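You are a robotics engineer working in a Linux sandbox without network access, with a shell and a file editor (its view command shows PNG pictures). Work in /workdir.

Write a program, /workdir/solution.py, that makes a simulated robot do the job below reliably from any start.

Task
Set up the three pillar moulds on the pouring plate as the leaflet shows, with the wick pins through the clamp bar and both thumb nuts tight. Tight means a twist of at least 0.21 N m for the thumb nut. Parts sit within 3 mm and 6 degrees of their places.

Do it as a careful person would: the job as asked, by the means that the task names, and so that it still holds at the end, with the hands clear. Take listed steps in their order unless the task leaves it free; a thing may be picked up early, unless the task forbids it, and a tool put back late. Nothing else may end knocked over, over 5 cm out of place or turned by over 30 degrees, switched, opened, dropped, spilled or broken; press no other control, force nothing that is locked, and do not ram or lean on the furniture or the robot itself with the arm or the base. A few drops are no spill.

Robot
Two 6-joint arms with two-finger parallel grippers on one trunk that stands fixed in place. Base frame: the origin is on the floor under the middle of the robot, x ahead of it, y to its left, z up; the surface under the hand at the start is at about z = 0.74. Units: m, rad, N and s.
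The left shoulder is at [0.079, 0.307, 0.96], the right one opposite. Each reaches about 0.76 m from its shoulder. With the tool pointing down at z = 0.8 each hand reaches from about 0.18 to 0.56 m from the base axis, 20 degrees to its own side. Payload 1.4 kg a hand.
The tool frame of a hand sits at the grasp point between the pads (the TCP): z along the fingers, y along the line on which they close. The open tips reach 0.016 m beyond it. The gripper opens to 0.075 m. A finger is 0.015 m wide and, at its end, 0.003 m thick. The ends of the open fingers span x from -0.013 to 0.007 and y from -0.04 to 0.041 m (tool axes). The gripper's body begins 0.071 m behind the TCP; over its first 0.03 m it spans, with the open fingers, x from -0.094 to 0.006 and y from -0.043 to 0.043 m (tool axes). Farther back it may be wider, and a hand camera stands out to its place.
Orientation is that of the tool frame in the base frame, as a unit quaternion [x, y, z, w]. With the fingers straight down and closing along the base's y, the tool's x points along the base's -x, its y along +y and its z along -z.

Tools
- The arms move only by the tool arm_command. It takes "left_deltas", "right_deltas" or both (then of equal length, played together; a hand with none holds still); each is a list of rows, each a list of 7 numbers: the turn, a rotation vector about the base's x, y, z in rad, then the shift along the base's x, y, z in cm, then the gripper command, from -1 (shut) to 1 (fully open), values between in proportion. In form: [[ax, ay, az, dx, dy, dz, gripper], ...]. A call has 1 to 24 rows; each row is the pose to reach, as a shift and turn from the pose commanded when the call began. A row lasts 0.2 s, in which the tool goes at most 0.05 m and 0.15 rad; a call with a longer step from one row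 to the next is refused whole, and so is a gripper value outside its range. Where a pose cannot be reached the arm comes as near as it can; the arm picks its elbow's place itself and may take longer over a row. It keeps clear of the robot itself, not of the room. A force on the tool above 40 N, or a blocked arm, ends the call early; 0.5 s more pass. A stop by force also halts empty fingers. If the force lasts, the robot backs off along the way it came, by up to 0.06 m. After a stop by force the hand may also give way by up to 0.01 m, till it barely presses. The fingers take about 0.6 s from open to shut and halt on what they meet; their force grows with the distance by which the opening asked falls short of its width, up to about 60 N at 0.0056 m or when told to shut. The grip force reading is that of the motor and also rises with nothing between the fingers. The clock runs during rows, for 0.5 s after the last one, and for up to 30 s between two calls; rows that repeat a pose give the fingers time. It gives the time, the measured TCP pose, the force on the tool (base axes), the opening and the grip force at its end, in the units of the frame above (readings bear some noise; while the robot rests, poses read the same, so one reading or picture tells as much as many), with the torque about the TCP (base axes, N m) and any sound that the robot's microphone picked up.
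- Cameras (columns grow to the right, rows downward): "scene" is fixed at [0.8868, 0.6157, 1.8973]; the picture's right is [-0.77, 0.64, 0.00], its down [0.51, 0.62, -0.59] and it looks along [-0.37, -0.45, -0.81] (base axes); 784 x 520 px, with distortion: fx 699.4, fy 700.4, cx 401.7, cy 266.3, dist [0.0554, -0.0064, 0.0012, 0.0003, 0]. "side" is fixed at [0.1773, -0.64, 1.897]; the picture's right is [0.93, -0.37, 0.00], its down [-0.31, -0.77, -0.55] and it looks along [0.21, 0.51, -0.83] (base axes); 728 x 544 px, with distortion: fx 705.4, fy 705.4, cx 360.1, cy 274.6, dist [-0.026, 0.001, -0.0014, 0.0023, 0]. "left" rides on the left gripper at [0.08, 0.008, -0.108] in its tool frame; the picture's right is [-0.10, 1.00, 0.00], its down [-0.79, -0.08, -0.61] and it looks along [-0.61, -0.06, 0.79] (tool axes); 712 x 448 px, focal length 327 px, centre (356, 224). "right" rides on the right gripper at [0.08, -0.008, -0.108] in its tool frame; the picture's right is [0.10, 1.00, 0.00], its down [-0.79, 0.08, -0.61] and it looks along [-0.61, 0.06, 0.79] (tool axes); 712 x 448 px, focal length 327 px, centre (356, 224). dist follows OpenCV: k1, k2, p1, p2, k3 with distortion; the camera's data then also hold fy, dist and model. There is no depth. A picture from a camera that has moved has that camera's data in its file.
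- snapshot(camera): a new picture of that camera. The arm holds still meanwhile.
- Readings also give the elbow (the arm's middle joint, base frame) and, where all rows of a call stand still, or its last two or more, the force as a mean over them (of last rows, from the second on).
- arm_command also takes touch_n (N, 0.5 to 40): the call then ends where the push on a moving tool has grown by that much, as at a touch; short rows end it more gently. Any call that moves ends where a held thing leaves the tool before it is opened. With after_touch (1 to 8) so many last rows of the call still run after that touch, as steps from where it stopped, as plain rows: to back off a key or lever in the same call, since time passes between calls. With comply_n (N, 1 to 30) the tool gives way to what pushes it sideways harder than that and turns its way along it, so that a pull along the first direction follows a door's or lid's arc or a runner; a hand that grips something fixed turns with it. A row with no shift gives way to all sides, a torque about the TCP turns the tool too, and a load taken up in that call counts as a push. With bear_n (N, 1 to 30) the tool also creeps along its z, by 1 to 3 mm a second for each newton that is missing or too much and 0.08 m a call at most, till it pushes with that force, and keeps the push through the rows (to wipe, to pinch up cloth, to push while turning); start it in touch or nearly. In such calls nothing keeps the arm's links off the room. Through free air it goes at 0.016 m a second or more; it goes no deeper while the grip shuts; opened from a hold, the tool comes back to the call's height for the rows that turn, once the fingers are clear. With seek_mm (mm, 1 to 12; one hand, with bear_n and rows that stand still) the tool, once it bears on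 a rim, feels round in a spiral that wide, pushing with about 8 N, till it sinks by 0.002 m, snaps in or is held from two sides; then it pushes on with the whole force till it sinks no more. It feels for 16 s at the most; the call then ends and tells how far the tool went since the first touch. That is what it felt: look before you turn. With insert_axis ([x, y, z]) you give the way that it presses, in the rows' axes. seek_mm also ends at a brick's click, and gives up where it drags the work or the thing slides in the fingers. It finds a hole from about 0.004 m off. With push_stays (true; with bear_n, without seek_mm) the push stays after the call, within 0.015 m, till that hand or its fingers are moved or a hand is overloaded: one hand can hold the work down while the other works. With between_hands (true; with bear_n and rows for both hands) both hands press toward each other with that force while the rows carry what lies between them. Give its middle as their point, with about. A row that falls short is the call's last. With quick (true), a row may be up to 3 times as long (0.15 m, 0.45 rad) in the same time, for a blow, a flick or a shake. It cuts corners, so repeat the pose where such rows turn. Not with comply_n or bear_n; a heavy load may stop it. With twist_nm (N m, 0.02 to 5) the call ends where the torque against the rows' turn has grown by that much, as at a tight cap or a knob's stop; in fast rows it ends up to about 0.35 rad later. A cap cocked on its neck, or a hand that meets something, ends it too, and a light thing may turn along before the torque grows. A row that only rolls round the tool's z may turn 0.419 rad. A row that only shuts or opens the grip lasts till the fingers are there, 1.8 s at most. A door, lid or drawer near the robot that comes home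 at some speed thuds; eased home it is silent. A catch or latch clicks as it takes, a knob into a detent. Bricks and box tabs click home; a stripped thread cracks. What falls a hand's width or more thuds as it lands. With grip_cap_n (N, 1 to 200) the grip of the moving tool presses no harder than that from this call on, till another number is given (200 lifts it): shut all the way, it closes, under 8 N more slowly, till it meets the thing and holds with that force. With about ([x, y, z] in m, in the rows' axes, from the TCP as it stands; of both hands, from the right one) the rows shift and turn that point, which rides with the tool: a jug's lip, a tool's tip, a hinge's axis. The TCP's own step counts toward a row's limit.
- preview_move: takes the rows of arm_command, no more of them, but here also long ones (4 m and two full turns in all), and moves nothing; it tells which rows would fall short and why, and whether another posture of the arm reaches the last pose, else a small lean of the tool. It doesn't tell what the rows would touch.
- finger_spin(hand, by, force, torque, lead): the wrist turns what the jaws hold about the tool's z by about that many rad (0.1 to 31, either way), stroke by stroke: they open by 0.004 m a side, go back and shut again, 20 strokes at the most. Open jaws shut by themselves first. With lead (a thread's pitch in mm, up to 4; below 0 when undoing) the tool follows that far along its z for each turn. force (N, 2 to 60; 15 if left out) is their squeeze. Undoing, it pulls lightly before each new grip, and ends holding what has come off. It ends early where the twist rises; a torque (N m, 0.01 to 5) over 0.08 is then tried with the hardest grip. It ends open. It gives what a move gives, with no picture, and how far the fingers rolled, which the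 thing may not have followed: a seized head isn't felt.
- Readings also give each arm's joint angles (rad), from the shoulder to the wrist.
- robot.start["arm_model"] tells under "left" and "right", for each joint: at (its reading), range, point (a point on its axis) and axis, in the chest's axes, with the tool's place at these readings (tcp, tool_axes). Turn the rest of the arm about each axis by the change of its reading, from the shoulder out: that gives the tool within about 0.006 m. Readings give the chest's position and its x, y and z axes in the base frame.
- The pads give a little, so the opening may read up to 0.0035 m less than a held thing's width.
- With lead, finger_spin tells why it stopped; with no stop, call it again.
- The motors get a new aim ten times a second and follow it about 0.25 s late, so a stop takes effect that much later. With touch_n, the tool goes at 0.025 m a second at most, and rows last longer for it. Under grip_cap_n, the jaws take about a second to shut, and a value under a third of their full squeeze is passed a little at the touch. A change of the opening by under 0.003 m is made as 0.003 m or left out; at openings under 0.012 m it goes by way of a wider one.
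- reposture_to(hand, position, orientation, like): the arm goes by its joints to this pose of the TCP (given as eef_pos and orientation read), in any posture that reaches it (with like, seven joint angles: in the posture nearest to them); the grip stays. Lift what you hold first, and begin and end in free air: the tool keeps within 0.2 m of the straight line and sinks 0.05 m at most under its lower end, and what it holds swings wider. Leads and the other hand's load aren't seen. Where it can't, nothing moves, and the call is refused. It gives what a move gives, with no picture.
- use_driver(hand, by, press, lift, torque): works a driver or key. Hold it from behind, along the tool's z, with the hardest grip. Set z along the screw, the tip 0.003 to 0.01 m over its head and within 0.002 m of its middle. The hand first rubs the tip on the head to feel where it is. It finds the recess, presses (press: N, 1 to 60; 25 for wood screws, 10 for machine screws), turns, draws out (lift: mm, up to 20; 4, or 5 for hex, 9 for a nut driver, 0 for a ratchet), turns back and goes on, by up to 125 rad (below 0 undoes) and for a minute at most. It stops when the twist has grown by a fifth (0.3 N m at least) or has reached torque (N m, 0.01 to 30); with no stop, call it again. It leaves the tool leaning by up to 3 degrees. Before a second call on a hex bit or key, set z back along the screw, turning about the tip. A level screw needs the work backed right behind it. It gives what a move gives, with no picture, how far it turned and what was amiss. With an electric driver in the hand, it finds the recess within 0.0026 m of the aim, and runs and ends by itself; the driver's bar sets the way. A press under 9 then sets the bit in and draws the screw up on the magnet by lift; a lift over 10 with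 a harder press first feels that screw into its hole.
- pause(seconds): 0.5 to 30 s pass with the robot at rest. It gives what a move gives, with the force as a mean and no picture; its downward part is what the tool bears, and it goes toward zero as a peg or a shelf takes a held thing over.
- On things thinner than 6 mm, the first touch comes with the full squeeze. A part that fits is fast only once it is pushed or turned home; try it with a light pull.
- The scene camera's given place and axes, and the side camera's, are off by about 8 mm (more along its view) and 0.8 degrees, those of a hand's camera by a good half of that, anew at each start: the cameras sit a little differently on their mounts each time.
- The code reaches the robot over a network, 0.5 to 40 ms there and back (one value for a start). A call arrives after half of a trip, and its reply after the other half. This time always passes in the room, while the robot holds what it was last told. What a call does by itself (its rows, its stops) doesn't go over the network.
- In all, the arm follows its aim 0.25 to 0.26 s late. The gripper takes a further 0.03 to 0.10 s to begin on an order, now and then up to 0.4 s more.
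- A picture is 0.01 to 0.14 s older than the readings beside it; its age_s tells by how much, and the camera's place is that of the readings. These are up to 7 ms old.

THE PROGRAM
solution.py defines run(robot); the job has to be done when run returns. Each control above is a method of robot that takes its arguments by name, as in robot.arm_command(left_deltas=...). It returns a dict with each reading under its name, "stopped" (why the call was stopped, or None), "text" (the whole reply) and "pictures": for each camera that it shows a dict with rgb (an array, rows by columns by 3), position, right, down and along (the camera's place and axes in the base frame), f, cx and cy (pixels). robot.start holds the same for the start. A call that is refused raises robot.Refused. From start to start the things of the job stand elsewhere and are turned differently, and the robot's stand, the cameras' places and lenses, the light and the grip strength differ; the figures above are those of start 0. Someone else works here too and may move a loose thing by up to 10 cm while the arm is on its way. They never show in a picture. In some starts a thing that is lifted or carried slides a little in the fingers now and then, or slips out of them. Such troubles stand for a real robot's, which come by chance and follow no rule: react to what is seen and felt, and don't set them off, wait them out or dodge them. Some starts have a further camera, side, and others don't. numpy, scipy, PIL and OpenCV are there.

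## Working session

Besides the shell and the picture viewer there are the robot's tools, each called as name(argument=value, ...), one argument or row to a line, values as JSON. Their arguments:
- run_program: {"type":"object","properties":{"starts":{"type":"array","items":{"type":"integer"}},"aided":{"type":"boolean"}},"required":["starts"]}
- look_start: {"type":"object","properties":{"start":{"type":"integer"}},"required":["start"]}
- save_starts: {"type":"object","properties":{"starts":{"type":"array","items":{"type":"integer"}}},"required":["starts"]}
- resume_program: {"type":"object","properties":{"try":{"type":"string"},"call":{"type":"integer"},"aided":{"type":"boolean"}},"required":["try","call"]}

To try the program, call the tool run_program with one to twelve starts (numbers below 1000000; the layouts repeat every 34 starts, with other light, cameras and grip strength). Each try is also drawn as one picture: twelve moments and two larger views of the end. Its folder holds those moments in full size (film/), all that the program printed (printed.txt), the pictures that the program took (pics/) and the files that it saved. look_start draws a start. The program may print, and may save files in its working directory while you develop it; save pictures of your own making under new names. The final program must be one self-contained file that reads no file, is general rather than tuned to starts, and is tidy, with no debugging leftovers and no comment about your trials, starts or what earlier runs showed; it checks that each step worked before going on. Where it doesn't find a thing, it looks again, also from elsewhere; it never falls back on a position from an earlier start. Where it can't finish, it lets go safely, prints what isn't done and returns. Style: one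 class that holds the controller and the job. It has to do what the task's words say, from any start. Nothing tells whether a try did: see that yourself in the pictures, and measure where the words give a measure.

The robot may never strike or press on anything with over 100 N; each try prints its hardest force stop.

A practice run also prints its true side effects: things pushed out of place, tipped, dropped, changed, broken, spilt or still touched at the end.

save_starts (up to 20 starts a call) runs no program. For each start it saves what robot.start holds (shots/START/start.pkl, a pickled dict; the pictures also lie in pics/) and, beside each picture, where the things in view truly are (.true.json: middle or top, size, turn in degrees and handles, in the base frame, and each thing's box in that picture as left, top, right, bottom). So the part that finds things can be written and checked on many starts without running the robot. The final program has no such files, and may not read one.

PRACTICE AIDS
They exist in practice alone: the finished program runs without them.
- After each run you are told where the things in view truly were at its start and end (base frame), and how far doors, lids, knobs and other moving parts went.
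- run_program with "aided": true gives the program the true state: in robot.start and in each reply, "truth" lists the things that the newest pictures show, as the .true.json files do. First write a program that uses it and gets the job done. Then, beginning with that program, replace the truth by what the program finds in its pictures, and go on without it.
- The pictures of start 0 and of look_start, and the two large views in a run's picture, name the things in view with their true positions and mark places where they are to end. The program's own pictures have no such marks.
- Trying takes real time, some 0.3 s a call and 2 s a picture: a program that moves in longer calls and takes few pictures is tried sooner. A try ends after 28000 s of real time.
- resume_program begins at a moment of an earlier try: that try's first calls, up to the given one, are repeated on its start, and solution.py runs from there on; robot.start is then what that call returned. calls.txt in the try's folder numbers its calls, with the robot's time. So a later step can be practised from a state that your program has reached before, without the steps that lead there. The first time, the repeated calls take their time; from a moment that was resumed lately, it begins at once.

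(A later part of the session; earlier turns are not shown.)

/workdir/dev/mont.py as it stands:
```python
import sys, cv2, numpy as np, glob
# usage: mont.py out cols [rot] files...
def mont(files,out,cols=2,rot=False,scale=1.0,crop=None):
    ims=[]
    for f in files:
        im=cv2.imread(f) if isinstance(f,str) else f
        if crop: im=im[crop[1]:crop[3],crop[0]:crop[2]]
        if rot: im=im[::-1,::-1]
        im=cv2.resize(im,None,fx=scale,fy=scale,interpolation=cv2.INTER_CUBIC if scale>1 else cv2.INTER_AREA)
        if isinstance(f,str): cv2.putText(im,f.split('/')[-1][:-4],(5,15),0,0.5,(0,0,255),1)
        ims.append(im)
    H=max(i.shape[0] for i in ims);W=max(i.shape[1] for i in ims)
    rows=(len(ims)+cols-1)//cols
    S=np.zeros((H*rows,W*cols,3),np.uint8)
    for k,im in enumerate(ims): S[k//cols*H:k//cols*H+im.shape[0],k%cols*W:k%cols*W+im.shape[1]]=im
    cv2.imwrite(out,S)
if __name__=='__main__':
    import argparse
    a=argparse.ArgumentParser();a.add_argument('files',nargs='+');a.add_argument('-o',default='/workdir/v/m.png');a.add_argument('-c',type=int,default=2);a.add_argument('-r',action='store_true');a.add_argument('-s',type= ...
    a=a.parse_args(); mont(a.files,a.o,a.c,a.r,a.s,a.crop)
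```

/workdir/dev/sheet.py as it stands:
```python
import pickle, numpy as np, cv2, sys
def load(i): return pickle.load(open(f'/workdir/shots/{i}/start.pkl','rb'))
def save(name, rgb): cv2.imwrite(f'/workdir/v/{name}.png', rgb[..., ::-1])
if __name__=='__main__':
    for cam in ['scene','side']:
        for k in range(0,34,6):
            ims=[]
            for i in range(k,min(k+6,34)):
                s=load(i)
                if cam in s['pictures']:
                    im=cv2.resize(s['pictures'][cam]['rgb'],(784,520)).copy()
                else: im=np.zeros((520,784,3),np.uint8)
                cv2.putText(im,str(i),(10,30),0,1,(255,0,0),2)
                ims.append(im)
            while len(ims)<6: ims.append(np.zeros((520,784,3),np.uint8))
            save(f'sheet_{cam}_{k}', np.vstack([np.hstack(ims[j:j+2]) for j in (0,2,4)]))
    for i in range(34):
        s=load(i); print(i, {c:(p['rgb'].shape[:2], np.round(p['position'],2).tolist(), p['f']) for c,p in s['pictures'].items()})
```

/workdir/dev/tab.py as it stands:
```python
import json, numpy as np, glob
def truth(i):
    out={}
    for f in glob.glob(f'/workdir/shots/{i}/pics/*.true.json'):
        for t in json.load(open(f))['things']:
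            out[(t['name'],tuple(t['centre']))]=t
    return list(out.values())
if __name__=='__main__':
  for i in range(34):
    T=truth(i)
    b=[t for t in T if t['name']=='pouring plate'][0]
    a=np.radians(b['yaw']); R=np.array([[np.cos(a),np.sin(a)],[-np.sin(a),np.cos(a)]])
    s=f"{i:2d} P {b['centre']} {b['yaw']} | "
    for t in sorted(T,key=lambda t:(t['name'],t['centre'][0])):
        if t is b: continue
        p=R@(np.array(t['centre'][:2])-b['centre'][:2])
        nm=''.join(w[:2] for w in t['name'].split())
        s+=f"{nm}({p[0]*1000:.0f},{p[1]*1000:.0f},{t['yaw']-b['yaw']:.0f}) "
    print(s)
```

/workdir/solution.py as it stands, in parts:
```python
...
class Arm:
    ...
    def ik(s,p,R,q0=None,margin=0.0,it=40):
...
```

View /workdir/v/m1.png

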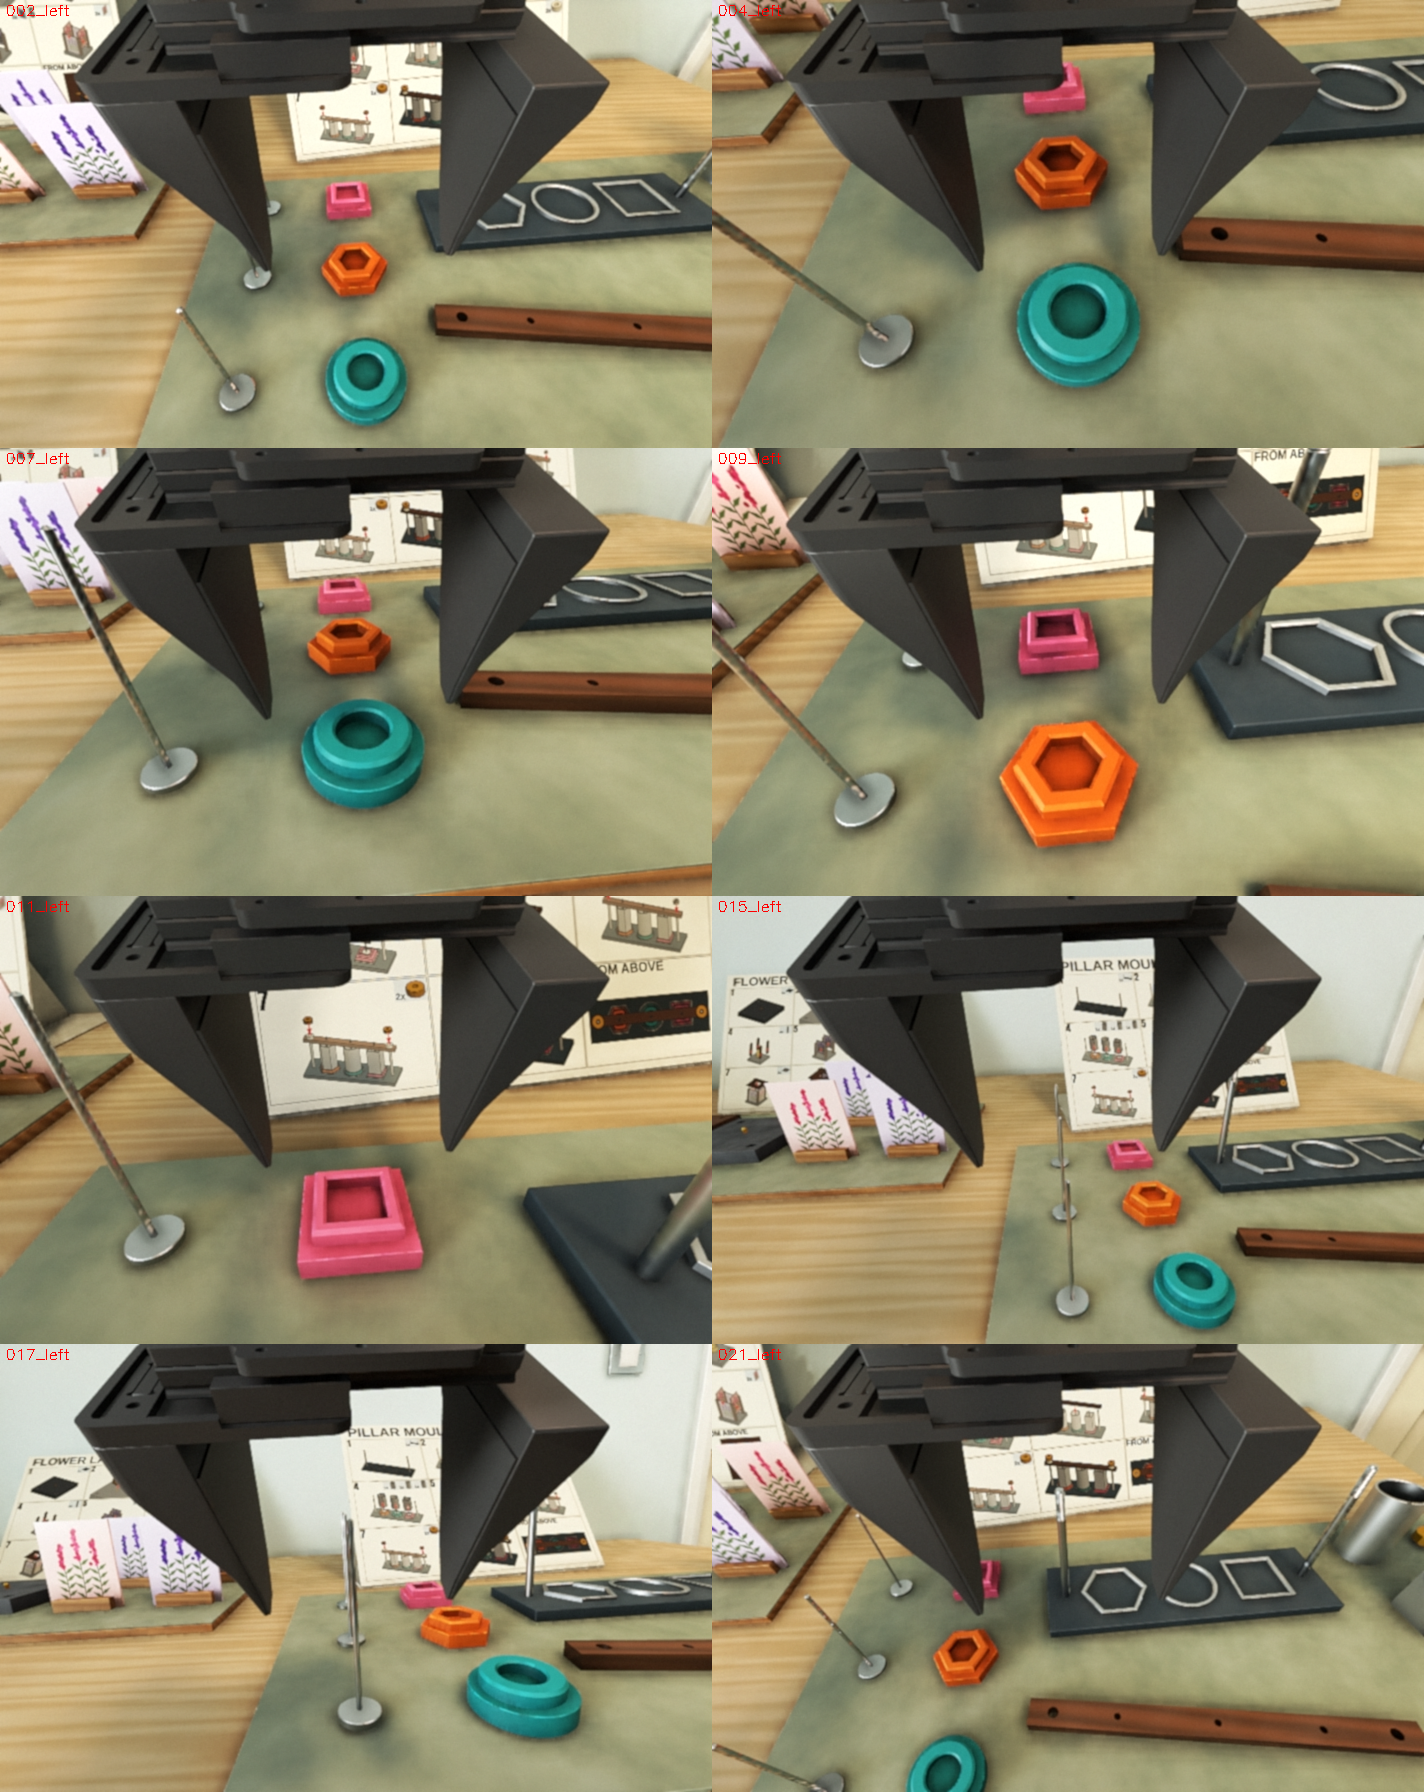

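View /workdir/v/m2.png

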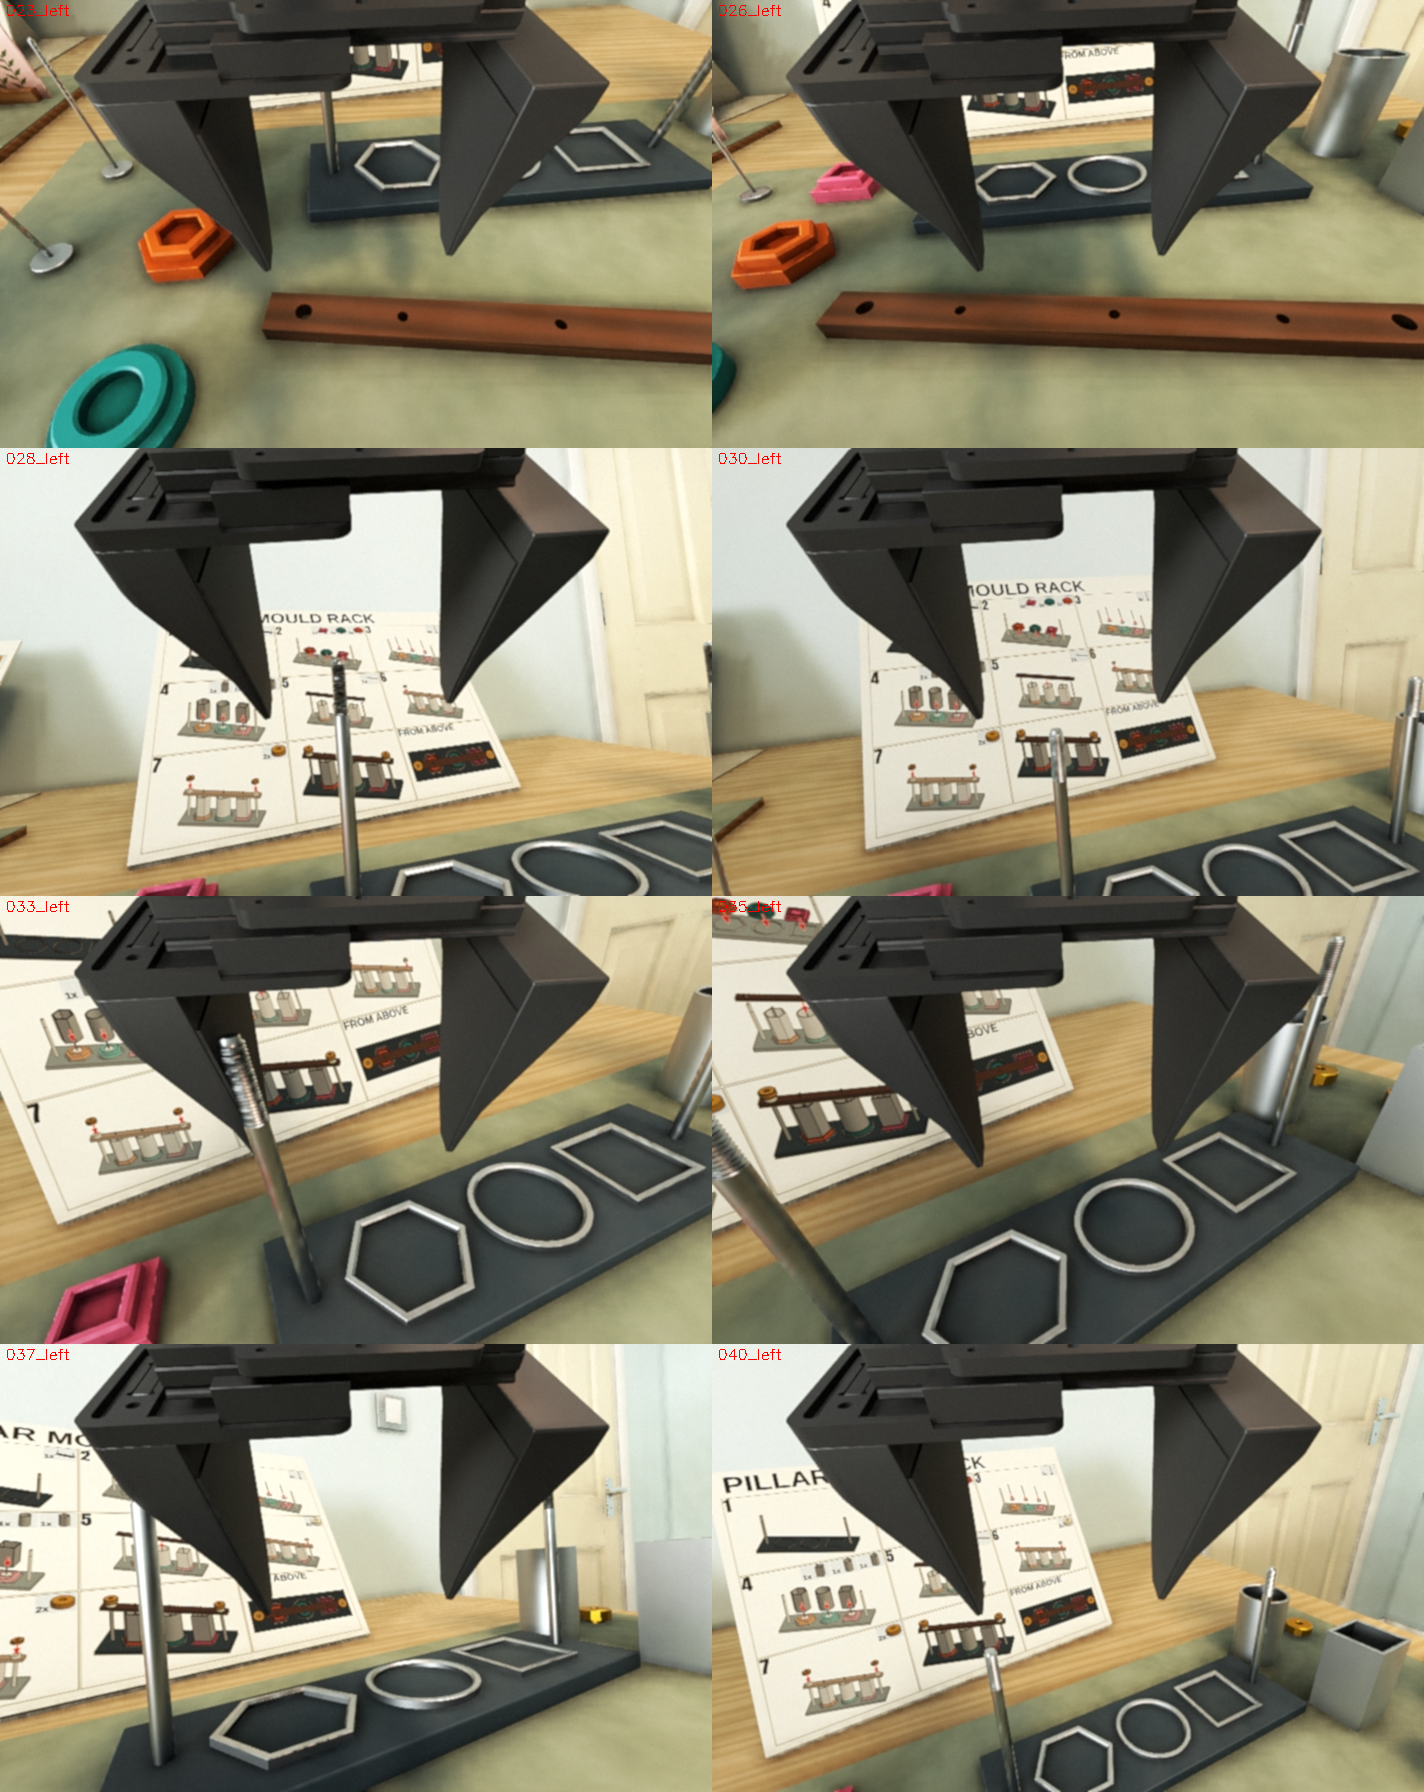

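View /workdir/v/m3.png

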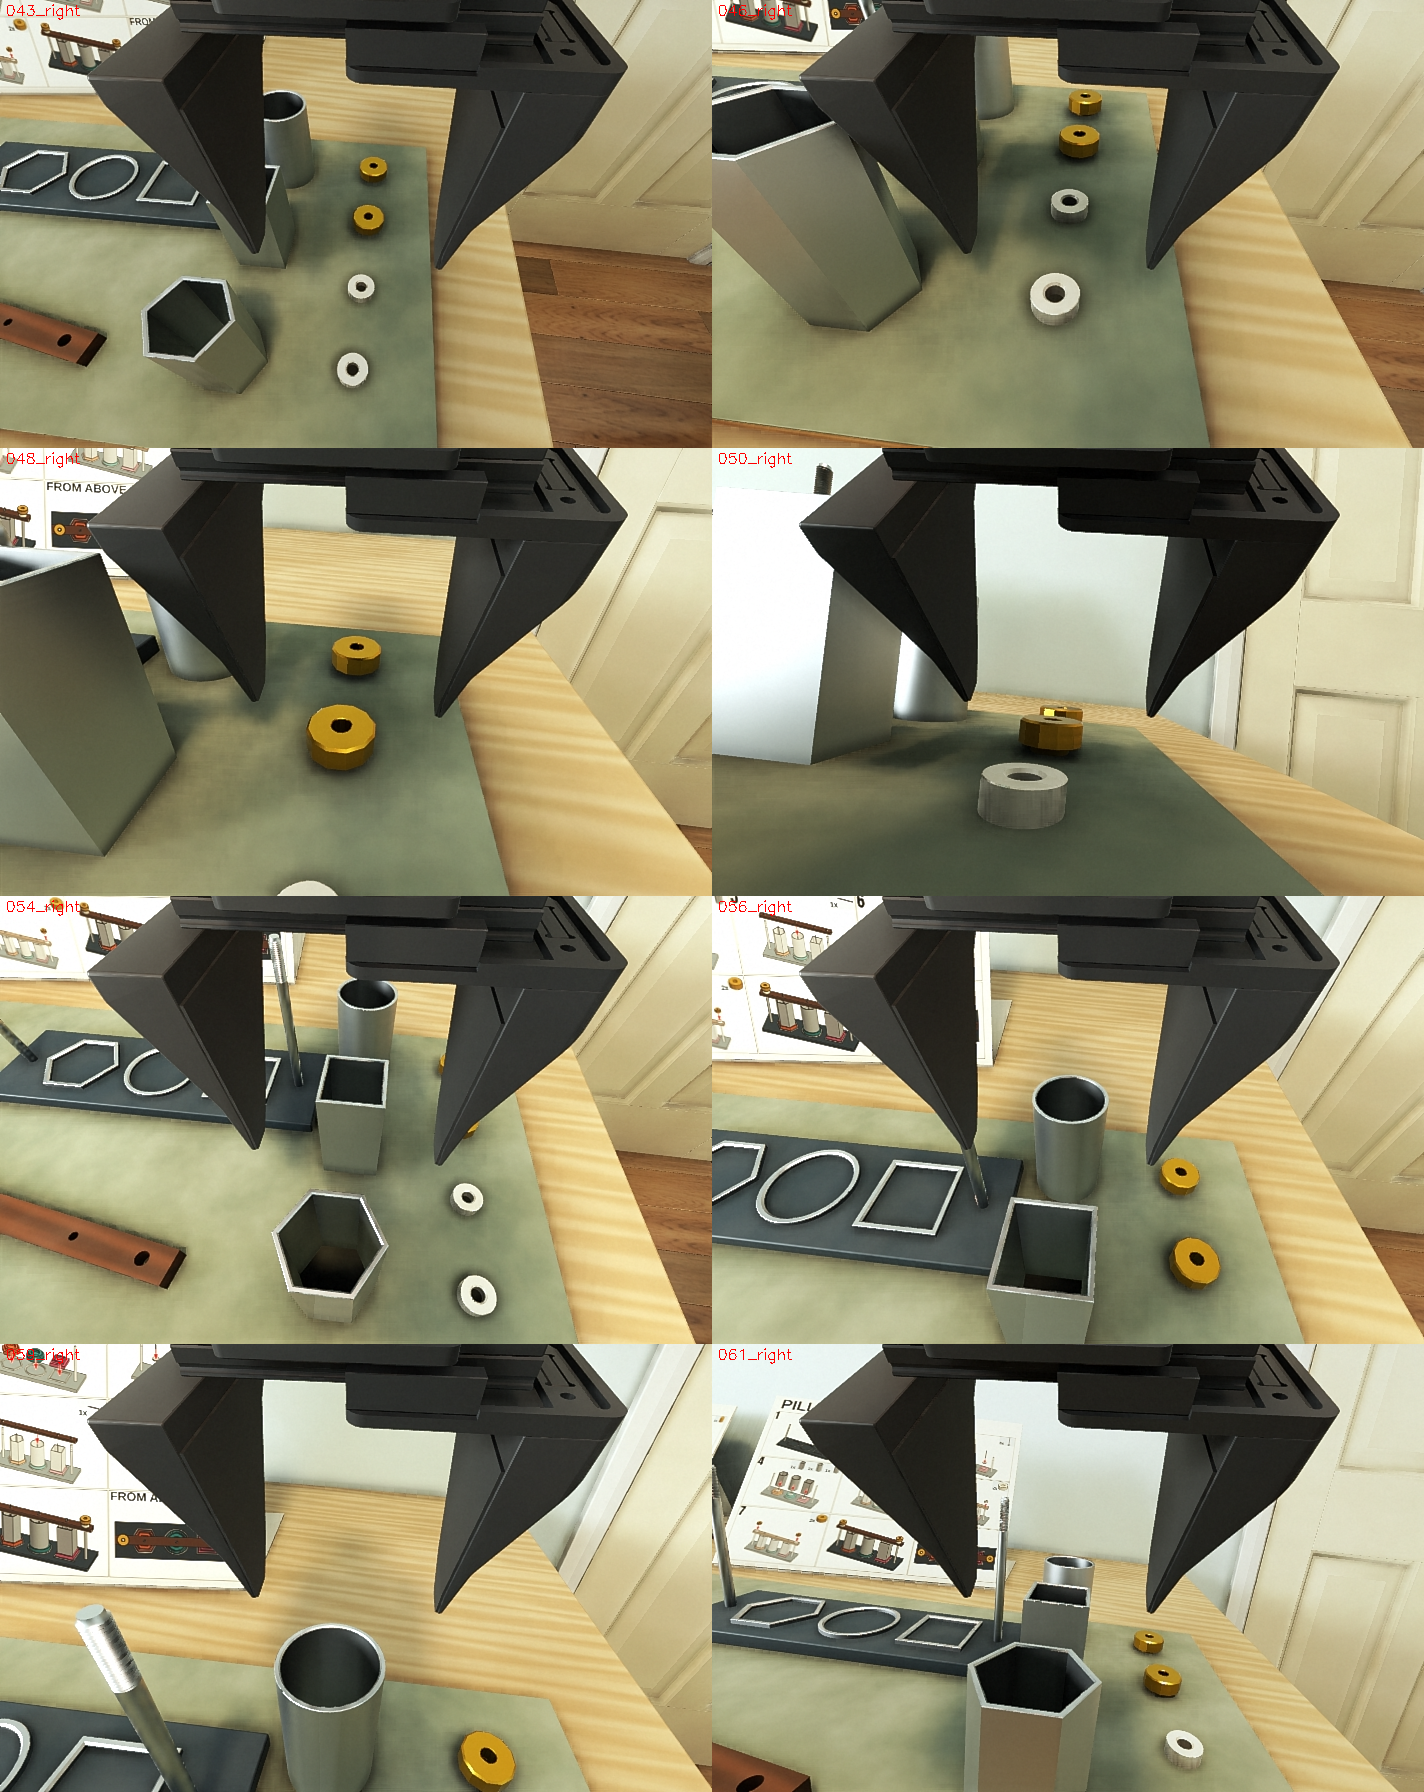

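```bash
cd /workdir; python3 - <<'EOF'
import sys; sys.path.insert(0,'dev')
from tab import truth
from sheet import load
import cv2, numpy as np
S={}
for i in range(34):
    for t in truth(i): S.setdefault(t['name'],set()).add((tuple(t['size']),tuple(t['foot_top_z'])))
for k,v in S.items(): print(k,v)
for i in range(34):
    s=load(i); o=[]
    for c in ('left','right'):
        g=cv2.cvtColor(s['pictures'][c]['rgb'],cv2.COLOR_RGB2GRAY).astype(float)
        gx=np.abs(cv2.Laplacian(g,cv2.CV_64F)); g2=np.abs(cv2.Laplacian(cv2.GaussianBlur(g,(0,0),1.5),cv2.CV_64F))
        o.append(f"{c} sharp {np.percentile(gx,99.5)/np.percentile(g2,99.5):.1f} noise {np.median(gx):.0f} mean {g[:200].mean():.0f}")
    print(i,*o)
EOF
python3 dev/mont.py -r -o v/m.png -c 3 -s 0.72 $(for i in 1 2 3 4 5 6 8 9 10 11 12 13 14 15 16; do echo shots/$i/pics/000_right.png; done)
```

```text
pouring plate {((0.3, 0.09, 0.143), (0.751, 0.893))}
hexagon seal {((0.06, 0.052, 0.02), (0.751, 0.771))}
wick pin {((0.024, 0.024, 0.108), (0.751, 0.859))}
hexagon mould tube {((0.053, 0.046, 0.085), (0.751, 0.836))}
round seal {((0.056, 0.056, 0.02), (0.751, 0.771))}
round mould tube {((0.05, 0.05, 0.085), (0.751, 0.836))}
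square seal {((0.048, 0.048, 0.02), (0.751, 0.771))}
square mould tube {((0.042, 0.042, 0.085), (0.751, 0.836))}
clamp bar {((0.3, 0.022, 0.012), (0.751, 0.763))}
nylon collar {((0.022, 0.022, 0.009), (0.751, 0.76))}
thumb nut {((0.029, 0.029, 0.015), (0.751, 0.766))}
pillar mould work board {((0.76, 0.32, 0.011), (0.74, 0.751))}
lavender pane {((0.087, 0.003, 0.112), (0.751, 0.863))}
0 left sharp 3.0 noise 3 mean 155 right sharp 7.5 noise 3 mean 145
1 left sharp 9.6 noise 6 mean 109 right sharp 6.9 noise 3 mean 119
2 left sharp 7.2 noise 3 mean 169 right sharp 10.9 noise 4 mean 139
3 left sharp 6.8 noise 3 mean 119 right sharp 9.1 noise 4 mean 119
4 left sharp 4.8 noise 3 mean 137 right sharp 4.1 noise 6 mean 132
5 left sharp 3.3 noise 2 mean 124 right sharp 8.9 noise 5 mean 129
6 left sharp 8.2 noise 3 mean 111 right sharp 5.3 noise 4 mean 107
7 left sharp 8.5 noise 3 mean 161 right sharp 4.9 noise 6 mean 118
8 left sharp 11.3 noise 6 mean 143 right sharp 9.4 noise 4 mean 120
9 left sharp 5.4 noise 3 mean 135 right sharp 7.6 noise 5 mean 113
10 left sharp 8.3 noise 4 mean 132 right sharp 8.4 noise 5 mean 131
11 left sharp 7.7 noise 4 mean 131 right sharp 12.1 noise 4 mean 113
12 left sharp 12.8 noise 5 mean 171 right sharp 7.4 noise 4 mean 136
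13 left sharp 3.8 noise 4 mean 152 right sharp 6.7 noise 4 mean 131
14 left sharp 6.6 noise 4 mean 146 right sharp 5.0 noise 4 mean 129
15 left sharp 10.7 noise 5 mean 168 right sharp 12.9 noise 4 mean 148
16 left sharp 3.5 noise 3 mean 108 right sharp 6.7 noise 4 mean 110
17 left sharp 6.0 noise 3 mean 124 right sharp 6.5 noise 6 mean 102
18 left sharp 7.6 noise 4 mean 127 right sharp 5.1 noise 4 mean 159
19 left sharp 5.4 noise 3 mean 153 right sharp 4.5 noise 4 mean 117
20 left sharp 9.8 noise 4 mean 139 right sharp 7.6 noise 4 mean 132
21 left sharp 13.9 noise 4 mean 153 right sharp 7.1 noise 4 mean 144
22 left sharp 4.8 noise 4 mean 147 right sharp 7.5 noise 4 mean 117
23 left sharp 9.3 noise 4 mean 131 right sharp 4.3 noise 4 mean 136
24 left sharp 4.7 noise 3 mean 180 right sharp 9.4 noise 6 mean 152
25 left sharp 8.2 noise 5 mean 128 right sharp 12.1 noise 4 mean 115
26 left sharp 4.3 noise 3 mean 142 right sharp 7.6 noise 4 mean 111
27 left sharp 8.3 noise 3 mean 135 right sharp 4.1 noise 3 mean 99
28 left sharp 3.0 noise 3 mean 148 right sharp 3.3 noise 4 mean 117
29 left sharp 3.5 noise 2 mean 155 right sharp 6.4 noise 4 mean 124
30 left sharp 6.1 noise 5 mean 128 right sharp 6.3 noise 6 mean 110
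31 left sharp 8.8 noise 5 mean 140 right sharp 5.1 noise 5 mean 128
32 left sharp 6.8 noise 5 mean 167 right sharp 3.5 noise 3 mean 155
33 left sharp 4.1 noise 4 mean 129 right sharp 6.7 noise 5 mean 121
```

View /workdir/v/m.png

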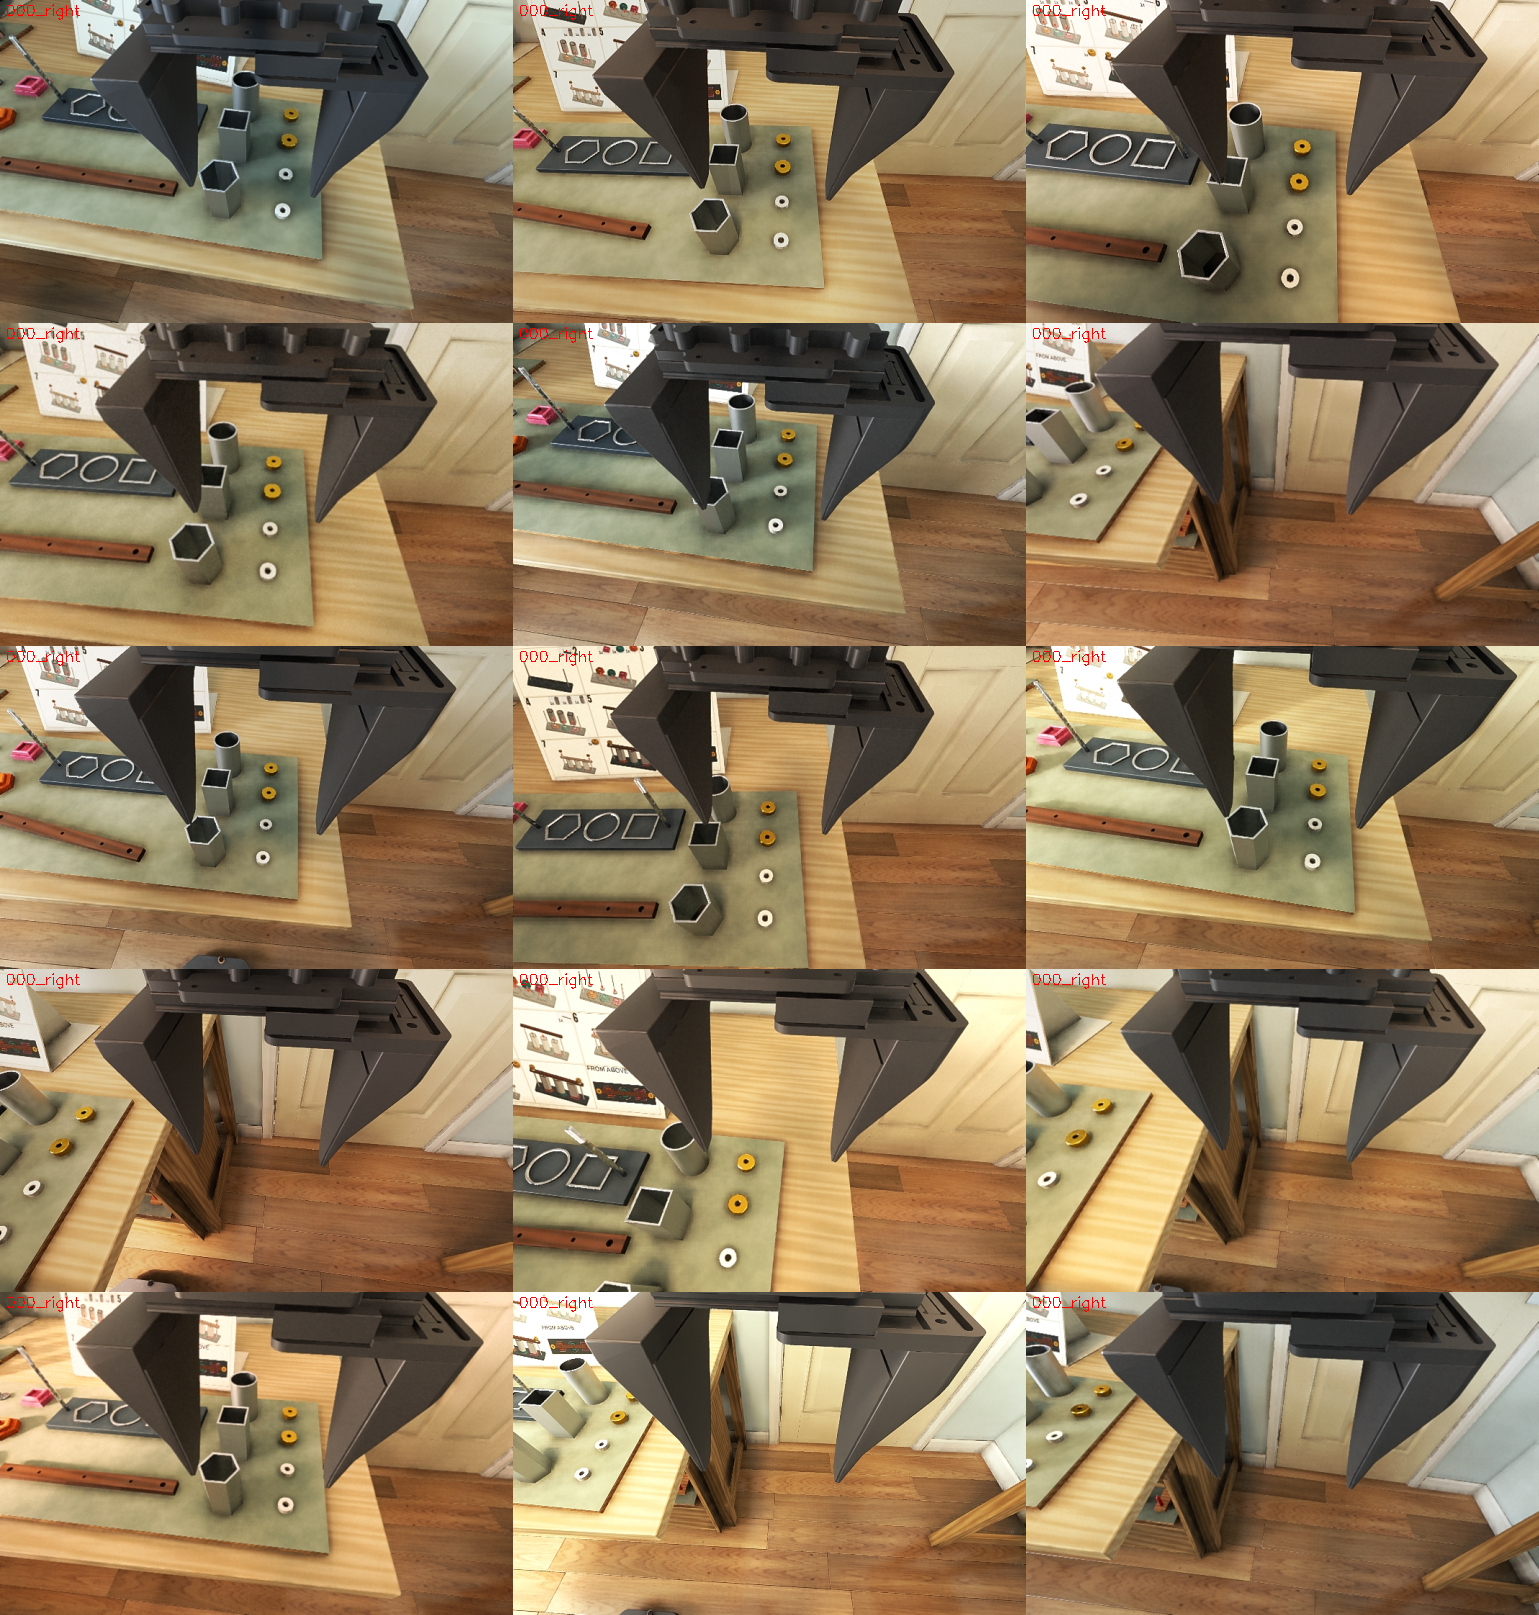

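```bash
cd /workdir; python3 - <<'EOF'
import sys; sys.path.insert(0,'dev')
from sheet import load
import numpy as np, pickle
from scipy.spatial.transform import Rotation as Rot
np.set_printoptions(precision=4,suppress=True,linewidth=200)
for i in range(6):
    s=load(i)
    for h in ('left','right'):
        R=Rot.from_quat(s[h+'_orientation']).as_matrix(); p=s['pictures'][h]
        print(i,h,R.T@(p['position']-s[h+'_eef_pos']),R.T@p['right'],R.T@p['along'])
s0,log=pickle.load(open('runs/006_start0/log.pkl','rb'))
for h,p,R,r in log:
    if p is None: continue
    ex={k:v for k,v in r.items() if k not in s0 and 'allow' not in k}
    if ex: print(h,p,ex)
EOF
cat > dev/base.py <<'EOF'
import numpy as np, cv2, pickle, time
from scipy.spatial.transform import Rotation as Rot
DOWN=np.array([[-1.,0,0],[0,1,0],[0,0,-1]])
def rz(a): return Rot.from_rotvec([0,0,a]).as_matrix()
def ry(a): return Rot.from_rotvec([0,a,0]).as_matrix()
def rx(a): return Rot.from_rotvec([a,0,0]).as_matrix()
def ori(tilt,yaw,roll=0): return rz(np.radians(yaw))@ry(-np.radians(tilt))@rz(np.radians(roll))@DOWN
class B:
    def __init__(s, robot):
        s.r=robot; s.last=robot.start; s.log=[]
        s.p={h:np.array(s.last[h+'_eef_pos']) for h in ('left','right')}
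        s.R={h:Rot.from_quat(s.last[h+'_orientation']).as_matrix() for h in ('left','right')}
        s.g={'left':1.,'right':1.}
        s.A={h:Arm(robot.start['arm_model'][h],np.array(robot.start['chest position'])) for h in ('left','right')}
    def meas(s,h):
        return np.array(s.last[h+'_eef_pos']), Rot.from_quat(s.last[h+'_orientation']).as_matrix()
    def move(s,h,p=None,R=None,g=None,step=0.03,rstep=0.12,hold=0,quiet=False,**kw):
        p=s.p[h] if p is None else np.array(p,float); R=s.R[h] if R is None else R
        g=s.g[h] if g is None else g
        while True:
            d=p-s.p[h]; w=Rot.from_matrix(R@s.R[h].T).as_rotvec()
            n=max(1,int(np.ceil(max(np.linalg.norm(d)/step,np.linalg.norm(w)/rstep))))
            m=min(n,24-hold)
            rows=[list(w*(i+1)/n)+list(100*d*(i+1)/n)+[g] for i in range(m)]
            rows+= [rows[-1]]*hold
            s.last=s.r.arm_command(**{h+'_deltas':[[float(x) for x in r] for r in rows]},**kw)
            s.p[h]=s.p[h]+d*m/n; s.R[h]=Rot.from_rotvec(w*m/n).as_matrix()@s.R[h]; s.g[h]=g
            mp,mR=s.meas(h)
            s.log.append((h,s.p[h].copy(),s.R[h].copy(),s.last))
            ex={k:v for k,v in s.last.items() if k not in s.r.start and 'allow' not in k}
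            if not quiet or ex: print(h,'cmd',np.round(s.p[h],4),'err mm',np.round(1000*(mp-s.p[h]),1),'deg',np.round(np.degrees(Rot.from_matrix(mR@s.R[h].T).as_rotvec()),1),'F',s.last[h+'_ft_force'],s.last['stopped'],ex)
            if any('reach' in k for k in ex): s.p[h],s.R[h]=mp,mR; return s.last
            if m==n or s.last['stopped']: return s.last
    def go(s,h,p,tilt,yaw,roll=0,snap=True,**kw):
        R=ori(tilt,yaw,roll)
        q,e=s.A[h].ik(np.array(p),R)
        if e>1e-3: print('unreachable',p,tilt,yaw); return
        s.move(h,p,R,hold=2,**kw)
        if snap: s.snap(h)
    def snap(s,c):
        r=s.r.snapshot(camera=c); s.log.append((c,None,None,r)); return r
    def dump(s):
        pickle.dump((s.r.start,s.log),open('log.pkl','wb'))
EOF
cat dev/armcls.txt dev/base.py > /dev/null; (cat dev/base.py dev/armcls.txt; cat <<'EOF'
def run(robot):
    b=B(robot); go=b.go
    go('right',[0.36,-0.12,0.97],0,0,snap=False,quiet=True)
    go('left',[0.30,0.30,1.02],30,-30,snap=False,quiet=True)
    go('left',[0.34,0.10,1.06],60,-85,snap=False,quiet=True)
    go('right',[0.34,-0.06,0.96],0,0,snap=False,quiet=True)
    for g in (1,-1):
        for yaw in ((-90,-45,0,45,90) if g>0 else (90,0,-90)):
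            go('right',[0.34,-0.06,0.96],0,yaw,snap=False,g=g,quiet=True); b.snap('left')
    go('right',[0.34,-0.06,0.96],0,0,g=-1,quiet=True)
    for g in (-0.6,-0.3,0,0.3,0.6,1):
        b.move('right',g=g,hold=4); print(b.last['right_width']); b.snap('right')
    go('right',[0.34,-0.06,0.96],0,0,-0,snap=False,quiet=True)
    go('right',[0.30,-0.25,0.98],0,0,snap=False,quiet=True)
    go('left',[0.36,0.30,1.0],20,-20,snap=False,quiet=True)
    go('left',[0.30,0.40,0.95],0,0,quiet=True)
    b.dump()
EOF
) > solution.py
```

```text
0 left [ 0.0798  0.0085 -0.1082] [-0.0972  0.9953 -0.0015] [-0.6092 -0.0582  0.7908]
0 right [ 0.0794 -0.0072 -0.1077] [0.0991 0.995  0.0005] [-0.6085  0.0602  0.7913]
1 left [ 0.0801  0.0075 -0.1083] [-0.0965  0.9953  0.0001] [-0.6097 -0.0591  0.7904]
1 right [ 0.0803 -0.0081 -0.1074] [0.0978 0.9952 0.0013] [-0.6113  0.059   0.7893]
2 left [ 0.0791  0.0083 -0.1083] [-0.098   0.9952  0.0012] [-0.609  -0.0609  0.7909]
2 right [ 0.0795 -0.0073 -0.1076] [0.0971 0.9952 0.0033] [-0.6099  0.0569  0.7905]
3 left [ 0.08    0.0072 -0.1083] [-0.0963  0.9954 -0.0021] [-0.6108 -0.0573  0.7898]
3 right [ 0.0798 -0.0083 -0.1076] [ 0.097   0.9953 -0.0011] [-0.6093  0.0601  0.7908]
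4 left [ 0.0804  0.0082 -0.1085] [-0.0979  0.9951 -0.0006] [-0.6106 -0.0595  0.7896]
4 right [ 0.0802 -0.0076 -0.1076] [ 0.0977  0.9952 -0.0015] [-0.61   0.061  0.79 ]
5 left [ 0.0793  0.0081 -0.1083] [-0.0974  0.9952  0.0013] [-0.6095 -0.0607  0.7904]
5 right [ 0.0796 -0.0075 -0.1075] [ 0.0972  0.9952 -0.0005] [-0.6094  0.06    0.7907]
left [0.35  0.272 0.9  ] {'left_mean force': [-0.34, -0.07, 0.14], 'right_mean force': [0.32, -0.02, 0.06]}
left [0.37  0.272 0.8  ] {'left_mean force': [-1.11, 0.14, 0.05], 'right_mean force': [-0.12, 0.04, 0.25]}
left [0.35  0.272 0.8  ] {'left_mean force': [1.0, -0.22, -0.33], 'right_mean force': [-0.13, 0.0, 0.23]}
left [0.47  0.274 0.8  ] {'left_mean force': [-2.21, -0.09, -0.29], 'right_mean force': [-0.25, 0.21, 0.23]}
left [0.56  0.276 0.8  ] {'left_mean force': [-2.25, -0.28, 0.77], 'right_mean force': [0.18, 0.16, 0.13]}
left [0.46  0.276 0.92 ] {'left_mean force': [2.15, 0.12, 0.48], 'right_mean force': [0.58, 0.0, -0.01]}
left [0.3  0.36 0.92] {'left_mean force': [0.96, -0.22, 0.4], 'right_mean force': [-0.04, 0.12, -0.04]}
left [0.32 0.36 0.82] {'left hand out of reach, approached as far as the arm can': "row 4 (row 4: the arm would meet the robot's body; short by 0.019 m and 0.052 rad)"}
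left [0.3  0.36 0.92] {'left_mean force': [-0.91, -0.12, -0.71], 'right_mean force': [0.01, -0.23, 0.23]}
left [0.38 0.17 0.92] {'left_mean force': [-1.0, 0.46, -0.53], 'right_mean force': [-0.05, -0.24, 0.19]}
left [0.39 0.16 0.8 ] {'left_mean force': [-0.3, 0.32, 0.07], 'right_mean force': [-0.19, -0.03, -0.27]}
left [0.38 0.08 0.8 ] {'left_mean force': [-0.65, 0.6, 0.26], 'right_mean force': [0.04, -0.11, 0.13]}
left [0.48 0.17 0.87] {'left_mean force': [1.48, -0.64, -0.59], 'right_mean force': [-0.38, 0.1, 0.14]}
left [0.48 0.17 0.91] {'left_mean force': [-1.89, 0.42, -0.55], 'right_mean force': [-0.12, -0.04, 0.02]}
left [0.52 0.1  0.82] {'left_mean force': [-1.62, 5.94, 2.09], 'right_mean force': [0.13, 0.37, -0.09]}
left [0.52 0.03 0.82] {'left_mean force': [-1.47, 0.67, 0.07], 'right_mean force': [0.08, 0.03, 0.27]}
left [0.48 0.05 0.82] {'left_mean force': [1.51, -0.58, -1.0], 'right_mean force': [-0.12, 0.0, -0.17]}
left [0.45 0.1  0.95] {'left_mean force': [-0.77, 0.37, -0.81], 'right_mean force': [-0.17, -0.16, 0.06]}
left [0.3  0.4  0.97] {'left_mean force': [-1.29, 0.06, -0.94], 'right_mean force': [0.19, -0.05, 0.03]}
right [ 0.38  -0.277  0.9  ] {'left_mean force': [-0.74, -0.12, -0.24], 'right_mean force': [0.33, -0.15, 0.58]}
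right [ 0.37  -0.277  0.79 ] {'left_mean force': [-0.44, -0.57, -0.09], 'right_mean force': [0.1, -0.06, 0.45]}
right [ 0.5   -0.277  0.79 ] {'left_mean force': [-0.5, 0.27, -0.13], 'right_mean force': [-0.01, 0.24, 0.3]}
right [ 0.47  -0.277  0.79 ] {'left_mean force': [-0.4, -0.44, -0.38], 'right_mean force': [0.19, -0.29, 0.87]}
right [ 0.47  -0.277  0.9  ] {'left_mean force': [-0.63, -0.25, -0.45], 'right_mean force': [-1.41, 0.46, -0.23]}
right [ 0.39  -0.187  0.88 ] {'left_mean force': [-0.3, -0.1, 0.01], 'right_mean force': [-0.34, -0.54, -0.54]}
right [ 0.49  -0.187  0.88 ] {'left_mean force': [-0.46, -0.07, -0.29], 'right_mean force': [-2.09, -0.55, 0.17]}
right [ 0.57  -0.187  0.88 ] {'left_mean force': [-0.58, -0.38, -0.11], 'right_mean force': [-1.63, -0.14, -0.08]}
right [ 0.37  -0.187  0.88 ] {'left_mean force': [-0.77, -0.2, -0.6], 'right_mean force': [1.02, 0.05, -0.15]}
right [ 0.35 -0.25  0.97] {'left_mean force': [-0.21, -0.2, -0.29], 'right_mean force': [-0.82, -0.16, -0.23]}
```

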